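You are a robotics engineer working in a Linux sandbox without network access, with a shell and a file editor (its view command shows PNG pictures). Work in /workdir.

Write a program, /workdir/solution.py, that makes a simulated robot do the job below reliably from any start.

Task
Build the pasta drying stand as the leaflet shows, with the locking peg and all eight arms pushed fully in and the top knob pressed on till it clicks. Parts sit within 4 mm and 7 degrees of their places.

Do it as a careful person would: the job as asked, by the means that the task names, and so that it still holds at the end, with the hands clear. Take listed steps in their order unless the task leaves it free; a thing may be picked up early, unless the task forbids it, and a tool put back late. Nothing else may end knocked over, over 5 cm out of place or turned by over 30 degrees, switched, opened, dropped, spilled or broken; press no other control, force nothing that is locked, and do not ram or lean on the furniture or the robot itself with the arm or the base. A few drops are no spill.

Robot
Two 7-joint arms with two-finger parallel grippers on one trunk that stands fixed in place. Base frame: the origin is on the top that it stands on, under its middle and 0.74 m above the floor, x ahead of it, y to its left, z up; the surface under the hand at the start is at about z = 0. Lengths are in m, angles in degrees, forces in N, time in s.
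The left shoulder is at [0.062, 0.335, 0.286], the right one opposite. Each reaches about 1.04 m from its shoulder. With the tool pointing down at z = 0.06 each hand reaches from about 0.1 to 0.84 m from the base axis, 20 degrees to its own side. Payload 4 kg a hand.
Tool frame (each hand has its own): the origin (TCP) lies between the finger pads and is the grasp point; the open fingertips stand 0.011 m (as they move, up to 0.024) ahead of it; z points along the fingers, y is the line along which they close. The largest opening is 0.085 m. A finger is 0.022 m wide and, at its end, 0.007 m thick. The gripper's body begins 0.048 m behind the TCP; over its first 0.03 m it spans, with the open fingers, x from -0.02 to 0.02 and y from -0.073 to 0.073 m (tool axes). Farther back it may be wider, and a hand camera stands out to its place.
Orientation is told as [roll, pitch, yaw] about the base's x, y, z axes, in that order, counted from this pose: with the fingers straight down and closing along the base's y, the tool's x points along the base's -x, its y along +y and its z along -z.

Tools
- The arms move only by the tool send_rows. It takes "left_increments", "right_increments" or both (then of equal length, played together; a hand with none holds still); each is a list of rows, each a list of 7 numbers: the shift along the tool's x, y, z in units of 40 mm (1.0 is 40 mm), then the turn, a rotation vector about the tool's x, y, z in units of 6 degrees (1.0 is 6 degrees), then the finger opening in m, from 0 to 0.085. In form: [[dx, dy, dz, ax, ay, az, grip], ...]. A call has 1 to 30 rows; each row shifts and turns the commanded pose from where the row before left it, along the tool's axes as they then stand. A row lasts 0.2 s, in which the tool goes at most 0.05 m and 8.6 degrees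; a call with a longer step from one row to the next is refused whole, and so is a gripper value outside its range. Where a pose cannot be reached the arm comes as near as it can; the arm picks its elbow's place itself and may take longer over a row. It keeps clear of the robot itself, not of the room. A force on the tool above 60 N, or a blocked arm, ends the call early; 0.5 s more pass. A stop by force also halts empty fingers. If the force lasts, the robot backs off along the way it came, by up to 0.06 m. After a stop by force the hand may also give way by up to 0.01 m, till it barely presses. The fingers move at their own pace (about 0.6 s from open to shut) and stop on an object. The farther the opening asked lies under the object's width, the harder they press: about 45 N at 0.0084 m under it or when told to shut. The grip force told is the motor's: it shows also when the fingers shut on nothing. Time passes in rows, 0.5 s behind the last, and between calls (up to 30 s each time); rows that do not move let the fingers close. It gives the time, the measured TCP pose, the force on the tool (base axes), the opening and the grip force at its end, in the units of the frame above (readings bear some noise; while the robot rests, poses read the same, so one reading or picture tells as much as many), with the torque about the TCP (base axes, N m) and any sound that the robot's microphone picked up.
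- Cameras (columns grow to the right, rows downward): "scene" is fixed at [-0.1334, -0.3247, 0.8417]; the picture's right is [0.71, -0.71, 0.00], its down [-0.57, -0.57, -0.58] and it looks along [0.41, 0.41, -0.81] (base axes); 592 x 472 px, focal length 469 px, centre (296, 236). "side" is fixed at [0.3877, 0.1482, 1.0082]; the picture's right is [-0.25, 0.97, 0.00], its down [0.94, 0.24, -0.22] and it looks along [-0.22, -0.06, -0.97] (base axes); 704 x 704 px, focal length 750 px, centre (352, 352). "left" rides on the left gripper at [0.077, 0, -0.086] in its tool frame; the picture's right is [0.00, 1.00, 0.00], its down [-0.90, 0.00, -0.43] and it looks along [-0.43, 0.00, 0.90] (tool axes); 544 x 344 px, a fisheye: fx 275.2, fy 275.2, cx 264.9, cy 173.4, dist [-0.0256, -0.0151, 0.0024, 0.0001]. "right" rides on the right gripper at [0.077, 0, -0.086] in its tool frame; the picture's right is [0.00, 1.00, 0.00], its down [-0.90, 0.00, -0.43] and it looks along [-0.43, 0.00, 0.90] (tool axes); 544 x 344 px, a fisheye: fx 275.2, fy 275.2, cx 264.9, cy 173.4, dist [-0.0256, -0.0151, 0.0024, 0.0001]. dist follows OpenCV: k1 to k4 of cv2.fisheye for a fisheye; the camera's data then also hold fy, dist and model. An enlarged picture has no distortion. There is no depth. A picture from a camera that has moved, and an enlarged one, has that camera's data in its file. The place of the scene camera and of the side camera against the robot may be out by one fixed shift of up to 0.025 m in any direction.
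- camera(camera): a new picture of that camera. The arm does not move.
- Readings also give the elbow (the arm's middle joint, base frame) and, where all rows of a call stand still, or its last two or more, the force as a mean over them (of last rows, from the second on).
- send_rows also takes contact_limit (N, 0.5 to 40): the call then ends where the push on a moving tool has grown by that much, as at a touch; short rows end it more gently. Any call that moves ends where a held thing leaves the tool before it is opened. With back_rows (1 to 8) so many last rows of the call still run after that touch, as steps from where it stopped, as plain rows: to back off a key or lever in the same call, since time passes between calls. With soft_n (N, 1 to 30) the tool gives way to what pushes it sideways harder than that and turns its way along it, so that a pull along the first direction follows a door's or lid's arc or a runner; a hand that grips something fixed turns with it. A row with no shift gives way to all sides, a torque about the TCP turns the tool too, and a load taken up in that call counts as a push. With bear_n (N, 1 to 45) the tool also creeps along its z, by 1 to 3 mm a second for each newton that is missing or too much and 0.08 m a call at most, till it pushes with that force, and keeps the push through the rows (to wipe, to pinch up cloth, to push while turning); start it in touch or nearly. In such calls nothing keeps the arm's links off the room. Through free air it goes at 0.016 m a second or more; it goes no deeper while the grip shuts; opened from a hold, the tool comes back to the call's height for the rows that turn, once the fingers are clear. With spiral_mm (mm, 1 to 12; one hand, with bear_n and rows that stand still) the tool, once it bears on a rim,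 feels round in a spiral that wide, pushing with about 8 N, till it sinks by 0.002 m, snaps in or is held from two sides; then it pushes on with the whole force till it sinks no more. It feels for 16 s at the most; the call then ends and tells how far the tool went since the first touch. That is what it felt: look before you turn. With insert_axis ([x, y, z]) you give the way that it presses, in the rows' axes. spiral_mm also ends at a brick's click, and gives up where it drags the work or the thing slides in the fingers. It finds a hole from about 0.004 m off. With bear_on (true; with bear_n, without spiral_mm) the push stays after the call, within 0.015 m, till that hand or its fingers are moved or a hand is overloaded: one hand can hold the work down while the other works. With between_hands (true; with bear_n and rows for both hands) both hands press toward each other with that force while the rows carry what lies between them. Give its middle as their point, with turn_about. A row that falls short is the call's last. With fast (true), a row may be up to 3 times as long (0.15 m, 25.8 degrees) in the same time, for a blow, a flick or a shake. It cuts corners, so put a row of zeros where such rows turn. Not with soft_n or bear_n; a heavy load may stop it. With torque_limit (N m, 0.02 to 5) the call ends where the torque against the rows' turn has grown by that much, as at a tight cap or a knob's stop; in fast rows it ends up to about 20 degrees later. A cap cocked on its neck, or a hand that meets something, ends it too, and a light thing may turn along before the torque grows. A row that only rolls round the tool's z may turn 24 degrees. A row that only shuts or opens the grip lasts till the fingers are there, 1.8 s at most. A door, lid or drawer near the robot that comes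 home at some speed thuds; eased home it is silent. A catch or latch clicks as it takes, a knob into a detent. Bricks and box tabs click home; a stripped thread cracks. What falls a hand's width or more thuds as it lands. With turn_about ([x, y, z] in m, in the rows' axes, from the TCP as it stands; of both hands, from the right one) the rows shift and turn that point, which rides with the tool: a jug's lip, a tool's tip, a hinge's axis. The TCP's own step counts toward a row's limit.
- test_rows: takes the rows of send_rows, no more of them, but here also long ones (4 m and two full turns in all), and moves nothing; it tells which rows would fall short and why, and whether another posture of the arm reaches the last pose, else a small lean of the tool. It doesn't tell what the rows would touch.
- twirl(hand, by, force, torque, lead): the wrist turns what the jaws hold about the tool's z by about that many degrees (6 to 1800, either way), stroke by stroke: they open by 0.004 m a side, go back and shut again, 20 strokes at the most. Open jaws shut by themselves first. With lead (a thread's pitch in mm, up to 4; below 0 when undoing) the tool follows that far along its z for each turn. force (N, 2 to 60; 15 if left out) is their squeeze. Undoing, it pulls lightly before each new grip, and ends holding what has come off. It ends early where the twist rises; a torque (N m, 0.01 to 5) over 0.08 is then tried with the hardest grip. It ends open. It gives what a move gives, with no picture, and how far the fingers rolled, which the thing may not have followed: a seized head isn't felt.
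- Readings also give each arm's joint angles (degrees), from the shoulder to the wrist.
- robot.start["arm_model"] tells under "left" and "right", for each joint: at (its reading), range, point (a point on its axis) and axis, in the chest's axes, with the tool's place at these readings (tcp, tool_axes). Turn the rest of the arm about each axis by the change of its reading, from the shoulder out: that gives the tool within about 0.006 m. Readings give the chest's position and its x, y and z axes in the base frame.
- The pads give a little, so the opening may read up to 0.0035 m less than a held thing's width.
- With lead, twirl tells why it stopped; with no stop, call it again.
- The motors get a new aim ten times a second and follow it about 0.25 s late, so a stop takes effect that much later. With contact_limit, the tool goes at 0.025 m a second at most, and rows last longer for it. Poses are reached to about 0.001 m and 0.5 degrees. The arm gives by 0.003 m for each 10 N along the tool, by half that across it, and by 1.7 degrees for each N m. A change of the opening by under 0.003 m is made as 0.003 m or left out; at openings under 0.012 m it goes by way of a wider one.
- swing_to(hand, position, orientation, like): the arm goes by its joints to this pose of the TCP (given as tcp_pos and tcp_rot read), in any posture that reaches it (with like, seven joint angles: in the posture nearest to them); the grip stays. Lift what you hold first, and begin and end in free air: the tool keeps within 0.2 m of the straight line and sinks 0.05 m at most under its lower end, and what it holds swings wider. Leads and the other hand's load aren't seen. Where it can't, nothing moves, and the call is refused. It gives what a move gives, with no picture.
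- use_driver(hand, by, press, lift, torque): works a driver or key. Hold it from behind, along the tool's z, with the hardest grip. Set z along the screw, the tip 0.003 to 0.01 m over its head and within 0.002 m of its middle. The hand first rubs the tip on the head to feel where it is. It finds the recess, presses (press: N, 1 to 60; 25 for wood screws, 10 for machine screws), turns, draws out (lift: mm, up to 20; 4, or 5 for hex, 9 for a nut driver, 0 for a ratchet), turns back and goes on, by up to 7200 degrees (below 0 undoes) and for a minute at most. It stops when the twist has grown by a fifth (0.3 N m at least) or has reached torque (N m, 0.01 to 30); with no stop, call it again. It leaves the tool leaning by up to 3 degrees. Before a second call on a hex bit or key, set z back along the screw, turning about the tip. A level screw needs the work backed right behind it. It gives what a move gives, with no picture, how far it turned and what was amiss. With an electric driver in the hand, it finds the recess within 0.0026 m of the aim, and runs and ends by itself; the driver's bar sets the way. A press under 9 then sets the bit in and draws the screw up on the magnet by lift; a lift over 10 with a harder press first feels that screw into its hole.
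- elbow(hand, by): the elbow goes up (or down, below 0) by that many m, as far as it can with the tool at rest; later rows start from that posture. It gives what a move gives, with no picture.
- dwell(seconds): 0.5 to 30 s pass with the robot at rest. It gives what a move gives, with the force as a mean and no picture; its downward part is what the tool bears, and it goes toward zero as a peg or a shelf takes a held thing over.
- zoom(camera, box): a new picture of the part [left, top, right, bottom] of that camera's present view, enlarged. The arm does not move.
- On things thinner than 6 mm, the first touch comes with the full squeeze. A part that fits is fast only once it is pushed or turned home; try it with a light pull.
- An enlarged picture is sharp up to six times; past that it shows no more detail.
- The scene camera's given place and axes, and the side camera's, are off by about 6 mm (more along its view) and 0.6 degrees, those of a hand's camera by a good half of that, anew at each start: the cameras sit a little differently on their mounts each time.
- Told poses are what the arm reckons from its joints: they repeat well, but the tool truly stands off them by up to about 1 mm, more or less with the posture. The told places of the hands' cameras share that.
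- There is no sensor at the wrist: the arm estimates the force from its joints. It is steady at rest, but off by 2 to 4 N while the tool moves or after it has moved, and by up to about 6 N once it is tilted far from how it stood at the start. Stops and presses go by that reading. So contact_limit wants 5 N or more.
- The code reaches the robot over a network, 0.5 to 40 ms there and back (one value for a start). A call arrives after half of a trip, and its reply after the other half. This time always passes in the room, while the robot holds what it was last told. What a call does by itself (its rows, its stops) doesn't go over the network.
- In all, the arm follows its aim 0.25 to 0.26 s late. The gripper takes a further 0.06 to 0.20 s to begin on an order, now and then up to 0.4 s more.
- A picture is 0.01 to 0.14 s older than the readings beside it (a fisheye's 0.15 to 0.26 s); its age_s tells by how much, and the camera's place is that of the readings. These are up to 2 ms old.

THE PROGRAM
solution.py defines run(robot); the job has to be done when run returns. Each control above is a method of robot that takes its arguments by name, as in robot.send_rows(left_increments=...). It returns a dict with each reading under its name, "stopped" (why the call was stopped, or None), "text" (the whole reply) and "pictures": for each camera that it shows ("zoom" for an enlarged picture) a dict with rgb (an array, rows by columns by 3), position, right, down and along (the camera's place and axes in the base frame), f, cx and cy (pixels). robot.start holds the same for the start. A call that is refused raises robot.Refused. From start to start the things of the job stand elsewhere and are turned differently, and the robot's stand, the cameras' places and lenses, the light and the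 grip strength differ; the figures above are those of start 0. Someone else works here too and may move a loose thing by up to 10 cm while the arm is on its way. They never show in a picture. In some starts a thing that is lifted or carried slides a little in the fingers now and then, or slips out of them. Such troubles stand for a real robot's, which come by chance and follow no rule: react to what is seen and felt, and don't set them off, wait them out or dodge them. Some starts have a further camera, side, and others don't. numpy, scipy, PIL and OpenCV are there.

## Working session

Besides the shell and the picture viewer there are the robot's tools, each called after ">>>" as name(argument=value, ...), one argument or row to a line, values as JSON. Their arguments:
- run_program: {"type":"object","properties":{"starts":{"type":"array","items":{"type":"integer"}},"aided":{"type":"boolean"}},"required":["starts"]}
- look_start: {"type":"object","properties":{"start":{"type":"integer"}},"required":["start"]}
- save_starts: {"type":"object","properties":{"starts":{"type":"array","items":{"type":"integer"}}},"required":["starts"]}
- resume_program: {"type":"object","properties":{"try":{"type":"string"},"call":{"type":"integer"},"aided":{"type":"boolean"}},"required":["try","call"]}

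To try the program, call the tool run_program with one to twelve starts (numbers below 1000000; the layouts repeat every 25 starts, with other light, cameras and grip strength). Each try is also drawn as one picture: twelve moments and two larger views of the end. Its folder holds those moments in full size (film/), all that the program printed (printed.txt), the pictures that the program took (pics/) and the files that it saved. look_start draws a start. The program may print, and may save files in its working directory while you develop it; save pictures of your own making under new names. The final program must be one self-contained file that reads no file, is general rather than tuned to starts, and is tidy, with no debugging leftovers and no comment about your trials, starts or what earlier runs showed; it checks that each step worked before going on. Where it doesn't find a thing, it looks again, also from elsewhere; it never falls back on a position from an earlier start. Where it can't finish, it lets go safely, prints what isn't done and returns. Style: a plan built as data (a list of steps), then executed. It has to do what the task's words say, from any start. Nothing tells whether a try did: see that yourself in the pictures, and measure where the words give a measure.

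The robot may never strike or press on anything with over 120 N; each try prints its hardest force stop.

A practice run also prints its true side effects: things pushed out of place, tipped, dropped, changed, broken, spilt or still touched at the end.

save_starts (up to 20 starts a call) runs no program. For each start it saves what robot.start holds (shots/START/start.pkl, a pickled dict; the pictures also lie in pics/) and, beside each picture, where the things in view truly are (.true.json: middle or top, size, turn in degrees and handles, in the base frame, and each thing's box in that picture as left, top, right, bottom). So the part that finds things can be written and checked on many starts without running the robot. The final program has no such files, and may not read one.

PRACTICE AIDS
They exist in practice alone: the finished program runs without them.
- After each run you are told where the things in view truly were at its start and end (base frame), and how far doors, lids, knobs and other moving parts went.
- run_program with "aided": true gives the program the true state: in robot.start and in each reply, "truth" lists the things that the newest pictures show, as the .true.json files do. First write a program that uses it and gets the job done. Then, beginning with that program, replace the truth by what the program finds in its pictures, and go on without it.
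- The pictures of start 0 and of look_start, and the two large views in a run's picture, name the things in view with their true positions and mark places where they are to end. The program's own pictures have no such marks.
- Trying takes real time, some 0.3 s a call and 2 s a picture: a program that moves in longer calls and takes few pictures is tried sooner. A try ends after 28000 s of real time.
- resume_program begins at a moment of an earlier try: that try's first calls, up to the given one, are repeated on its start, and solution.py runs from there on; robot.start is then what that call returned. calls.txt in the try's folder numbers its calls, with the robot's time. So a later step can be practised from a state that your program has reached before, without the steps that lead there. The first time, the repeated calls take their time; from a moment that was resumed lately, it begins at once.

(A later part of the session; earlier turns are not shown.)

>>> run_program(
  starts=[2,4],
  aided=true,
)

```text
start 2: the program ran to its end; ended at 226 s after 85 calls; force stops 0; side effects: none; picture: runs/016_start2/film.png
truly, at the start (base frame, m): marble base middle [0.259, 0.078, 0.034], turned -60.0 degrees; tall post middle [0.345, 0.241, 0.087], turned -72.0 degrees; locking peg middle [0.211, -0.414, 0.021], turned -178.0 degrees; square hub middle [0.057, 0.136, 0.014], turned -79.0 degrees; drying arm middle [0.199, -0.158, 0.021], turned -178.0 degrees; drying arm middle [0.2, -0.19, 0.021], turned -178.0 degrees; drying arm middle [0.201, -0.222, 0.021], turned -178.0 degrees; drying arm middle [0.203, -0.254, 0.021], turned -178.0 degrees; square hub middle [0.158, 0.24, 0.014], turned -94.0 degrees; drying arm middle [0.204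, -0.286, 0.021], turned -178.0 degrees; drying arm middle [0.205, -0.318, 0.021], turned -178.0 degrees; drying arm middle [0.206, -0.35, 0.021], turned -178.0 degrees; drying arm middle [0.207, -0.382, 0.021], turned -178.0 degrees; short post middle [0.307, 0.333, 0.043], turned -119.0 degrees; noodle wand middle [0.223, 0.38, 0.062], turned -113.0 degrees; top knob middle [0.244, 0.247, 0.014], turned -87.0 degrees
truly, at the end (base frame, m): marble base middle [0.259, 0.078, 0.034], turned -60.0 degrees; tall post middle [0.345, 0.241, 0.087], turned -72.0 degrees; locking peg middle [0.211, -0.414, 0.021], turned -178.0 degrees; square hub middle [0.057, 0.136, 0.014], turned -79.0 degrees; drying arm middle [0.199, -0.158, 0.021], turned -178.0 degrees; drying arm middle [0.2, -0.19, 0.021], turned -178.0 degrees; drying arm middle [0.201, -0.222, 0.021], turned -178.0 degrees; drying arm middle [0.203, -0.254, 0.021], turned -178.0 degrees; square hub middle [0.158, 0.24, 0.014], turned -94.0 degrees; drying arm middle [0.204, -0.286, 0.021], turned -178.0 degrees; drying arm middle [0.205, -0.318, 0.021], turned -178.0 degrees; drying arm middle [0.206, -0.35, 0.021], turned -178.0 degrees; drying arm middle [0.207, -0.382, 0.021], turned -178.0 degrees; short post middle [0.307, 0.333, 0.043], turned -119.0 degrees; noodle wand middle [0.223, 0.38, 0.062], turned -113.0 degrees; top knob middle [0.244, 0.247, 0.014], turned -87.0 degrees
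calls 85 real 266 cpu 22

start 4: the program ran to its end; ended at 223 s after 83 calls; force stops 0; side effects: none; picture: runs/016_start4/film.png
truly, at the start (base frame, m): marble base middle [0.281, 0.08, 0.034], turned -70.0 degrees; tall post middle [0.33, 0.25, 0.087], turned -69.0 degrees; locking peg middle [0.194, -0.436, 0.021], turned 152.0 degrees; square hub middle [0.172, 0.231, 0.014], turned -84.0 degrees; drying arm middle [0.313, -0.21, 0.021], turned 152.0 degrees; drying arm middle [0.298, -0.238, 0.021], turned 152.0 degrees; drying arm middle [0.283, -0.266, 0.021], turned 152.0 degrees; drying arm middle [0.268, -0.294, 0.021], turned 152.0 degrees; square hub middle [0.069, 0.213, 0.014], turned -80.0 degrees; drying arm middle [0.252, -0.322, 0.021], turned 152.0 degrees; drying arm middle [0.237, -0.351, 0.021], turned 152.0 degrees; drying arm middle [0.222, -0.379, 0.021], turned 152.0 degrees; drying arm middle [0.207, -0.407, 0.021], turned 152.0 degrees; short post middle [0.276, 0.359, 0.043], turned -55.0 degrees; noodle wand middle [0.395, 0.319, 0.062], turned -99.0 degrees; top knob middle [0.259, 0.263, 0.014], turned -84.0 degrees
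truly, at the end (base frame, m): marble base middle [0.281, 0.08, 0.034], turned -70.0 degrees; tall post middle [0.33, 0.25, 0.087], turned -69.0 degrees; locking peg middle [0.194, -0.436, 0.021], turned 152.0 degrees; square hub middle [0.172, 0.231, 0.014], turned -84.0 degrees; drying arm middle [0.313, -0.21, 0.021], turned 152.0 degrees; drying arm middle [0.298, -0.238, 0.021], turned 152.0 degrees; drying arm middle [0.283, -0.266, 0.021], turned 152.0 degrees; drying arm middle [0.268, -0.294, 0.021], turned 152.0 degrees; square hub middle [0.069, 0.213, 0.014], turned -80.0 degrees; drying arm middle [0.252, -0.322, 0.021], turned 152.0 degrees; drying arm middle [0.237, -0.351, 0.021], turned 152.0 degrees; drying arm middle [0.222, -0.379, 0.021], turned 152.0 degrees; drying arm middle [0.207, -0.407, 0.021], turned 152.0 degrees; short post middle [0.276, 0.359, 0.043], turned -55.0 degrees; noodle wand middle [0.395, 0.319, 0.062], turned -99.0 degrees; top knob middle [0.259, 0.263, 0.014], turned -84.0 degrees
calls 83 real 280 cpu 23
```

```bash
cd /workdir; grep -v "group1 6\|leaflet 6" runs/016_start2/log.txt | cut -c1-230 | head -50; grep "calib\|find\|TROU" runs/016_start4/log.txt | cut -c1-200
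```

```text
[3 12s]     swing_to left {} [0.2502, 0.5198, 0.3597] F [2.7, -2.8, 0.4] op 0.0852 
[4 17s]     swing_to right {} [0.2799, -0.4498, 0.3595] F [1.0, -0.8, 0.2] op 0.0852 
[12 34s]     swing_to right {} [0.28, -0.4502, 0.3601] F [1.7, 0.5, -0.1] op 0.0852 
[22 58s]   measure group5 1 sup 0.66 d [ 2.7 -4.6 -3.4] [-0.4 -0.1 -0.6] sd [0.5 0.5 0.4] 
[22 58s] find ('marble base', True, array([250.03,  75.58,  32.06]), -61) cpu 3.1
[35 89s]     swing_to right {} [0.2502, 0.0755, 0.36] F [0.1, -0.3, 0.6] op 0.0852 
[43 100s] calibrate ('right', (array([  3.81,  -2.69, -12.8 ]), array([-0.07, -0.29,  0.24])), array([258.62,  77.48,  -3.29]), np.float64(-60.0)) cpu 0.8
[52 127s]     swing_to left {} [0.3103, 0.0777, 0.3599] F [1.5, -1.0, 0.2] op 0.0852 
[64 148s] calibrate ('left', (array([ 4.11, -5.91, -1.65]), array([ 0.29,  0.31, -0.43])), array([257.85,  77.61,  -2.98]), np.float64(-60.1)) cpu 0.7
[64 148s] find ('leaflet', True, array([449.2 , -60.17, 134.58]), -1) cpu 2.6
[68 172s]   measure group22 1 sup 0.67 d [-1.2  1.6 -2.1] [ 0.1 -0.4 -0.3] sd [0.4 0.4 0.3] 
[68 172s] find ('drying arm', True, array([ 198.74, -158.11,   18.66]), 18) cpu 7.4
[71 181s]   measure group3 1 sup 0.78 d [ 0.2 -0.  -1.7] [  0.1  -0.1 -10.1] sd [0.5 0.5 0.7] 
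[71 181s] find ('noodle wand', True, array([222.64, 380.02,  60.32]), 67) cpu 1.6
[74 192s]   measure group4 1 sup 0.74 d [ 0.3  0.9 -1.4] [ 0.1  0.  -1.6] sd [0.5 0.5 0.7] 
[74 192s] find ('tall post', True, array([345.09, 240.83,  85.06]), 18) cpu 2.0
[76 195s]   measure group1 1 sup 0.79 d [ 1.5  0.2 -0.5] [ 0.1 -0.  -0. ] sd [0.4 0.5 0.8] 
[76 195s] find ('top knob', True, array([242.67, 246.49,  13.49]), 75) cpu 0.5
[79 209s]   measure group3 1 sup 0.74 d [-0.  -1.  -1.5] [-0.  0. -8.] sd [0.5 0.5 0.7] 
[79 209s] find ('short post', True, array([305.95, 332.11,  41.46]), 61) cpu 1.3
[81 214s]   measure group7 1 sup 0.74 d [-1.   2.8 -1.8] [ 0.2  0.2 -3.6] sd [0.5 0.5 0.6] 
[81 214s] find ('hub', True, array([156.5 , 240.31,  12.21]), -4) cpu 0.6
[83 224s]     swing_to left {} [0.0552, 0.1351, 0.3599] F [1.3, -2.2, 1.3] op 0.0852 
[85 226s]   measure group7 1 sup 0.77 d [ 1.5  1.3 -2.4] [ 0.   0.  -1.5] sd [0.4 0.4 0.5] 
[85 226s] find ('hub', True, array([ 56.24, 136.6 ,  11.6 ]), 11) cpu 0.7
[21 58s] find ('marble base', True, array([277.66,  83.02,  40.92]), -69) cpu 3.0
[41 91s] calibrate ('right', (array([ 0.1 , -1.65, -7.93]), array([-0.03, -0.02,  0.52])), array([280.72,  79.84,   5.27]), np.float64(-69.8)) cpu 0.8
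[61 137s] calibrate ('left', (array([-1.88, -2.27,  0.04]), array([0.55, 0.01, 0.41])), array([280.96,  80.55,   4.98]), np.float64(-69.8)) cpu 0.7
[61 137s] find ('leaflet', True, array([479.24, -40.35, 134.59]), -3) cpu 2.7
[66 167s] find ('drying arm', True, array([ 313.65, -210.01,   25.86]), 157) cpu 8.1
[70 183s] find ('noodle wand', True, array([395.12, 319.15,  64.82]), -100) cpu 1.8
[73 194s] find ('tall post', True, array([329.77, 249.9 ,  88.56]), 22) cpu 1.9
[75 197s] find ('top knob', True, array([258.87, 263.22,  15.59]), 60) cpu 0.5
[77 201s] find ('short post', True, array([275.31, 358.51,  45.09]), -145) cpu 1.3
[80 212s] find ('hub', True, array([171.4 , 231.4 ,  16.61]), -174) cpu 0.7
[83 223s] find ('hub', True, array([ 70.01, 212.07,  16.07]), 10) cpu 0.7
```

```bash
cd /workdir && ls -la . src dev && wc -l src/*.py dev/*.py && cat src/a_geom.py src/b_boxes.py src/c_shapes.py
```

```text
.:
total 92
drwxr-xr-x  8 agent agent  4096 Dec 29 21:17 .
drwxr-xr-x 22 root  root   4096 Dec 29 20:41 ..
drwxr-xr-x  2 agent agent  4096 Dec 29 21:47 dev
drwxr-xr-x  2 agent agent  4096 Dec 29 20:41 pics
drwxr-xr-x 25 agent agent  4096 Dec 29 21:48 runs
drwxr-xr-x 15 agent agent  4096 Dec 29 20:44 shots
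-rw-r--r--  1 agent agent 58957 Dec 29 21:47 solution.py
drwxr-xr-x  2 agent agent  4096 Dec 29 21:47 src
drwxr-xr-x  3 agent agent  4096 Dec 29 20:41 start0

dev:
total 92
drwxr-xr-x 2 agent agent 4096 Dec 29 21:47 .
drwxr-xr-x 8 agent agent 4096 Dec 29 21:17 ..
-rw-r--r-- 1 agent agent 5228 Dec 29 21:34 b_shapes_old.py
-rw-r--r-- 1 agent agent 1602 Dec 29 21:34 base.py
-rw-r--r-- 1 agent agent 2749 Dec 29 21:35 col.py
-rw-r--r-- 1 agent agent 1372 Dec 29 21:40 col2.py
-rw-r--r-- 1 agent agent 2011 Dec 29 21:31 collect.py
-rw-r--r-- 1 agent agent 7021 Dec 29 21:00 fit0.py
-rw-r--r-- 1 agent agent 1261 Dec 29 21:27 grid.py
-rw-r--r-- 1 agent agent 3991 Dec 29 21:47 hooks.py
-rw-r--r-- 1 agent agent 9953 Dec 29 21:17 lib.py
-rw-r--r-- 1 agent agent 1459 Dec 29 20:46 m.py
-rw-r--r-- 1 agent agent 2492 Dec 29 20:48 mini.py
-rw-r--r-- 1 agent agent 5178 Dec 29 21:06 mini2.py
-rw-r--r-- 1 agent agent  234 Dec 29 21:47 mk.sh
-rw-r--r-- 1 agent agent  468 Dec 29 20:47 sh.py
-rw-r--r-- 1 agent agent 1801 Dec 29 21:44 t_cal.py
-rw-r--r-- 1 agent agent  748 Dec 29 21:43 t_search.py

src:
total 80
drwxr-xr-x 2 agent agent  4096 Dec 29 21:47 .
drwxr-xr-x 8 agent agent  4096 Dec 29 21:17 ..
-rw-r--r-- 1 agent agent  2132 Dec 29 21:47 a_geom.py
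-rw-r--r-- 1 agent agent  3879 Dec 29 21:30 b_boxes.py
-rw-r--r-- 1 agent agent  6966 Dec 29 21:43 c_shapes.py
-rw-r--r-- 1 agent agent  6336 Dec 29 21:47 c_z_parts.py
-rw-r--r-- 1 agent agent  2551 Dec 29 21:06 d_chain.py
-rw-r--r-- 1 agent agent 12604 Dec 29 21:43 e_view.py
-rw-r--r-- 1 agent agent  4971 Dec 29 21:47 f_arm.py
-rw-r--r-- 1 agent agent  8491 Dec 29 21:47 g_cell.py
-rw-r--r-- 1 agent agent  7036 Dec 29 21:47 h_scout.py
    85 src/a_geom.py
    79 src/b_boxes.py
   122 src/c_shapes.py
   147 src/c_z_parts.py
    50 src/d_chain.py
   232 src/e_view.py
   108 src/f_arm.py
   189 src/g_cell.py
   145 src/h_scout.py
   104 dev/b_shapes_old.py
    24 dev/base.py
    43 dev/col.py
    19 dev/col2.py
    31 dev/collect.py
    94 dev/fit0.py
    19 dev/grid.py
    54 dev/hooks.py
   190 dev/lib.py
    23 dev/m.py
    41 dev/mini.py
    54 dev/mini2.py
     7 dev/sh.py
    23 dev/t_cal.py
     9 dev/t_search.py
  1892 total
"""Builds the pasta drying stand with two arms, guided by the hand cameras."""
import contextlib
import functools
import itertools
from dataclasses import dataclass, field

import cv2
import numpy as np
from scipy.linalg import block_diag
from scipy.spatial.transform import Rotation

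MM = 0.001
HANDS = ("left", "right")


class Trouble(Exception):
    """A step did not go as it should."""


# ---------------------------------------------------------------- poses

def frame(position=(0, 0, 0), rotation=None):
    pose = np.eye(4)
    pose[:3, 3] = position
    if rotation is not None:
        pose[:3, :3] = rotation
    return pose


def shift(x=0.0, y=0.0, z=0.0):
    return frame((x, y, z))


def turn(axis, degrees):
    i, j = {"x": (1, 2), "y": (2, 0), "z": (0, 1)}[axis]
    cos, sin = np.cos(np.radians(degrees)), np.sin(np.radians(degrees))
    pose = np.eye(4)
    pose[i, i], pose[i, j], pose[j, i], pose[j, j] = cos, -sin, sin, cos
    return pose


def inverse(pose):
    return frame(-pose[:3, :3].T @ pose[:3, 3], pose[:3, :3].T)


def carry(pose, points):
    return np.asarray(points, float) @ pose[:3, :3].T + pose[:3, 3]


def from_twist(twist):
    return frame(twist[:3], cv2.Rodrigues(np.array(twist[3:], float))[0])


def to_twist(pose):
    return np.r_[pose[:3, 3], Rotation.from_matrix(pose[:3, :3]).as_rotvec()]


def apart(a, b):
    """The distance (m) and the angle (degrees) between two poses."""
    twist = to_twist(inverse(a) @ b)
    return np.linalg.norm(twist[:3]), np.degrees(np.linalg.norm(twist[3:]))


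def heading(pose):
    return np.degrees(np.arctan2(pose[1, 0], pose[0, 0]))


def wrap(degrees, period=360):
    return (degrees + period / 2) % period - period / 2


def unit(vectors):
    return vectors / np.maximum(np.linalg.norm(vectors, axis=-1, keepdims=True), 1e-12)


def standing(x, y, yaw=0.0, z=0.0):
    return shift(x, y, z) @ turn("z", yaw)


DOWN = turn("y", 180)


def pointing_down(position, yaw, pitch=0.0):
    """A tool pose; a positive pitch leans the wrist away from the camera's side."""
    return frame(position) @ turn("z", yaw) @ turn("y", pitch) @ DOWN


# ---------------------------------------------------------------- boxes, for clearance and for sight lines

class Boxes:
    """Oriented boxes, each a pose and three half sizes."""

    def __init__(self, poses=(), halves=()):
        self.poses, self.halves = np.reshape(poses, (-1, 4, 4)), np.reshape(halves, (-1, 3))

    @staticmethod
    def spanning(*spans):
        """Boxes from (x from, x to, y from, y to, z from, z to) in mm."""
        ends = np.reshape(spans, (-1, 3, 2)) * MM
        return Boxes([frame(middle) for middle in ends.mean(2)], np.abs(np.diff(ends)) / 2)

    @staticmethod
    def beam(start, end, radius):
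        along = unit(end - start)
        across = unit(np.cross(along, [1e-6, 0, 1]))
        return Boxes(frame((start + end) / 2, np.c_[across, np.cross(along, across), along]),
                     (radius, radius, np.linalg.norm(end - start) / 2 + radius / 2))

    def __add__(self, other):
        return Boxes(np.r_[self.poses, other.poses], np.r_[self.halves, other.halves])

    def __getitem__(self, index):
        return Boxes(self.poses[index], self.halves[index])

    def at(self, pose):
        return Boxes(pose @ self.poses, self.halves)

    def grown(self, margin):
        return Boxes(self.poses, self.halves + margin)

    def corners(self):
        signs = np.array(list(itertools.product((-1, 1), repeat=3)))
        return (signs * self.halves[:, None]) @ self.poses[:, :3, :3].transpose(0, 2, 1) + self.poses[:, None, :3, 3]

    def gap(self, other, enough=0.06):
        """The least distance to other boxes by separating axes; below zero where they overlap."""
        offsets = other.poses[None, :, :3, 3] - self.poses[:, None, :3, 3]
        rough = np.abs(np.einsum("nmi,mij->nmj", offsets, other.poses[:, :3, :3])) - other.halves
        mine, theirs = np.nonzero(rough.max(2) - np.linalg.norm(self.halves, axis=1)[:, None] < enough)
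        if not len(mine):
            return enough
        a, b = self.poses[mine, :3, :3].transpose(0, 2, 1), other.poses[theirs, :3, :3].transpose(0, 2, 1)
        axes = np.concatenate([a, b, unit(np.cross(a[:, :, None], b[:, None]).reshape(-1, 9, 3))], axis=1)
        spans = np.concatenate([a * self.halves[mine, :, None], b * other.halves[theirs, :, None]], axis=1)
        gaps = np.abs(axes @ offsets[mine, theirs, :, None])[..., 0] - np.abs(axes @ spans.transpose(0, 2, 1)).sum(2)
        return min(enough, np.where(np.abs(axes).sum(2) > 0.5, gaps, -1).max(1).min())

    def crossed(self, points, eye):
        """For each box and point: whether the box lies between the point and the eye."""
        rotations, middles = self.poses[:, :3, :3], self.poses[:, None, :3, 3]
        start = (points - middles) @ rotations
        rate = (eye - middles) @ rotations - start
        rate[np.abs(rate) < 1e-12] = 1e-12
        reach = np.sign(rate) * (self.halves[:, None] - 0.0004)
        enter, leave = ((-reach - start) / rate).max(2), ((reach - start) / rate).min(2)
        return np.maximum(enter, 0) < np.minimum(leave, 1)


WRIST = Boxes.spanning((-37, 37, -37, 37, -260, -100), (-55, -29, -19, 19, -125, -83), (40, 103, -22, 22, -122, -84),
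                       (38, 86, -46, 46, -170, -137), (-45, 45, -45, 45, -355, -260))


def fingertip(opening):
    """How far the fingertips stand ahead of the grasp point."""
    return np.interp(opening, (0, 0.03, 0.06, 0.085), (0.0245, 0.0238, 0.019, 0.011))


@functools.lru_cache(maxsize=None)
def jaws(opening):
    """The fingers and the palm in the tool's frame."""
    half, tip = opening / MM / 2, fingertip(opening) / MM
    finger = np.array([(-11, 11, half, half + 7, tip - 40, tip), (-11, 11, half + 7, half + 14, tip - 42, tip - 6),
                       (-19, 19, half, half + 35, -55, tip - 41)])
    return Boxes.spanning(*finger, *finger * (1, 1, -1, -1, 1, 1), (-19, 19, -74, 74, -100, -48))


# ---------------------------------------------------------------- solids
# Each has a pose on its part, a colour, a box round it, points of its skin with their normals,
# and edges(eye): points on the edges seen from an eye, with the edges' directions.

class Block:
    """A box with rounded edges, standing on the origin of its pose. Sizes in mm."""

    def __init__(self, size, colour, pose=np.eye(4), bevel=0.6):
        half, self.bevel = np.array(size) * MM / 2, bevel * MM
        self.pose, self.colour, self.box = pose @ shift(z=half[2]), colour, Boxes(np.eye(4), half)
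        samples, skin, axes = [], [], np.eye(3)
        for axis, a, b in itertools.product(range(3), (-1, 1), (-1, 1)):
            one, two = a * axes[(axis + 1) % 3], b * axes[(axis + 2) % 3]
            for t in np.linspace(-0.85, 0.85, int(np.clip(half[axis] / 0.002, 5, 20))):
                samples.append(((one + two) * (half - self.bevel) + axes[axis] * t * half, axes[axis], one, two))
            for t in np.linspace(-0.7, 0.7, 2 + int(half[axis] / 0.025)):
                skin += [((normal + axes[axis] * t) * half + other * np.maximum(half - 0.003, 0), normal)
                         for normal, other in ((one, two), (two, one)) if np.abs(normal) @ half > 0.002]
        self.samples, self.skin = np.swapaxes(samples, 0, 1), np.swapaxes(skin, 0, 1)

    def edges(self, eye):
        points, along, first, second = self.samples
        sight = unit(eye - points)
        one, two = (first * sight).sum(1) > 0.02, (second * sight).sum(1) > 0.02
        outward = unit(np.cross(along, sight))
        outward *= np.sign((outward * (first + second)).sum(1))[:, None]
        outward[one & two] = unit(first + second)[one & two]
        return (points + self.bevel * outward)[one | two], along[one | two]


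class Turned:
    """A convex solid of revolution about the z of its pose, from (radius, height) pairs in mm."""

    def __init__(self, profile, colour, pose=np.eye(4)):
        self.pose, self.colour, self.profile = pose, colour, np.array(profile, float) * MM
        radius, low, high = self.profile[:, 0].max(), self.profile[0, 1], self.profile[-1, 1]
        self.box = Boxes(shift(z=(low + high) / 2), (radius, radius, (high - low) / 2))
        step = np.diff(self.profile, axis=0)
        self.slopes = np.r_[[[0, -1]], unit(np.c_[step[:, 1], -step[:, 0]]), [[0, 1]]]
        angles = np.linspace(0, 2 * np.pi, 24, endpoint=False)
        self.spokes = np.c_[np.cos(angles), np.sin(angles), 0 * angles]
        skin = [((0, 0, low), (0, 0, -1)), ((0, 0, high), (0, 0, 1))] * 2
        for height in np.linspace(low + 0.004, high - 0.004, 2 + int((high - low) / 0.03)):
            skin += [(spoke * np.interp(height, *self.profile.T[::-1]) + (0, 0, height), spoke)
                     for spoke in self.spokes[::3]]
        self.skin = np.swapaxes(skin, 0, 1)

    def edges(self, eye):
        points, along = [], []
        for k, (radius, height) in enumerate(self.profile):
            ring = self.spokes * radius + [0, 0, height]
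            below, above = (((self.spokes * slope[0] + [0, 0, slope[1]]) * (eye - ring)).sum(1) > 0
                            for slope in self.slopes[k:k + 2])
            seen = below | above if k in (0, len(self.profile) - 1) else below ^ above
            points.append(ring[seen])
            along.append(np.cross([0, 0, 1], self.spokes[seen]))
        for slope, low, high in zip(self.slopes[1:-1], self.profile, self.profile[1:]):
            cos = (low[0] - slope[1] * (eye[2] - low[1]) / slope[0]) / max(np.hypot(*eye[:2]), 1e-6)
            if high[1] - low[1] < 0.004 or abs(cos) >= 1:
                continue
            count = int(np.clip((high[1] - low[1]) / 0.003, 3, 30))
            radius, height = np.linspace(low, high, count + 2)[1:-1].T
            for angle in np.arctan2(eye[1], eye[0]) + np.arccos(cos) * np.array([-1, 1]):
                spoke = np.array([np.cos(angle), np.sin(angle), 0])
                points.append(np.outer(radius, spoke) + np.outer(height, [0, 0, 1]))
                along.append(np.tile(spoke * -slope[1] + [0, 0, slope[0]], (count, 1)))
        return np.concatenate(points), np.concatenate(along)


class Mouth:
    """The rim of a round or square hole that opens toward the z of its pose. Width in mm."""

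    colour, box, skin = None, Boxes(), np.empty((2, 0, 3))

    def __init__(self, width, pose, square=False):
        self.pose = pose
        angles = np.repeat(np.arange(4) * np.pi / 2, 5) if square else np.arange(16) * np.pi / 8
        spokes = np.c_[np.cos(angles), np.sin(angles), 0 * angles]
        self.along = np.cross([0, 0, 1], spokes)
        aside = np.tile(np.linspace(-0.75, 0.75, 5), 4)[:, None] if square else 0
        self.points = (spokes + aside * self.along) * width * MM / 2

    def edges(self, eye):
        seen = unit(eye - self.points)[:, 2] > 0.25
        return self.points[seen], self.along[seen]


class Shape:
    """Solids that belong together, each with its pose in the shape's frame."""

    def __init__(self, *solids, members=()):
        self.solids = [(solid, solid.pose) for solid in solids]
        self.solids += [(solid, pose @ inner) for shape, pose in members for solid, inner in shape.solids]
        self.boxes = sum((solid.box.at(pose) for solid, pose in self.solids), Boxes())
        self.owners = np.array([k for k, (solid, _) in enumerate(self.solids) if solid.colour is not None])
        corners = self.boxes.corners().reshape(-1, 3)
        self.middle = (corners.min(0) + corners.max(0)) / 2
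        self.radius = np.linalg.norm(corners - self.middle, axis=1).max()

    def edges(self, eye):
        """Points and directions of the edges that the shape does not hide from the eye itself."""
        found = []
        for k, (solid, pose) in enumerate(self.solids):
            points, along = solid.edges(carry(inverse(pose), eye))
            found.append((carry(pose, points), along @ pose[:3, :3].T, np.full(len(points), k)))
        points, along, owners = map(np.concatenate, zip(*found))
        seen = ~(self.boxes.crossed(points, eye) & (self.owners[:, None] != owners)).any(0)
        return points[seen], along[seen]

    def flanks(self, rest):
        """For the shape at rest: points just inside and just outside its flanks, and their colours."""
        inside, outside, colours = [], [], []
        for solid, pose in self.solids:
            points, normals = carry(rest @ pose, solid.skin[0]), solid.skin[1] @ (rest @ pose)[:3, :3].T
            upright, normals = np.abs(normals[:, 2]) < 0.92, unit(normals * (1, 1, 0))
            reach = max(0.004, 0.04 * self.radius) if solid.colour == WHITE else 0.004
            inside += list((points - 0.7 * reach * normals)[upright])
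            outside += list((points + 1.1 * reach * normals)[upright])
            colours += [solid.colour] * upright.sum()
        return np.array(inside), np.array(outside), np.array(colours)
```

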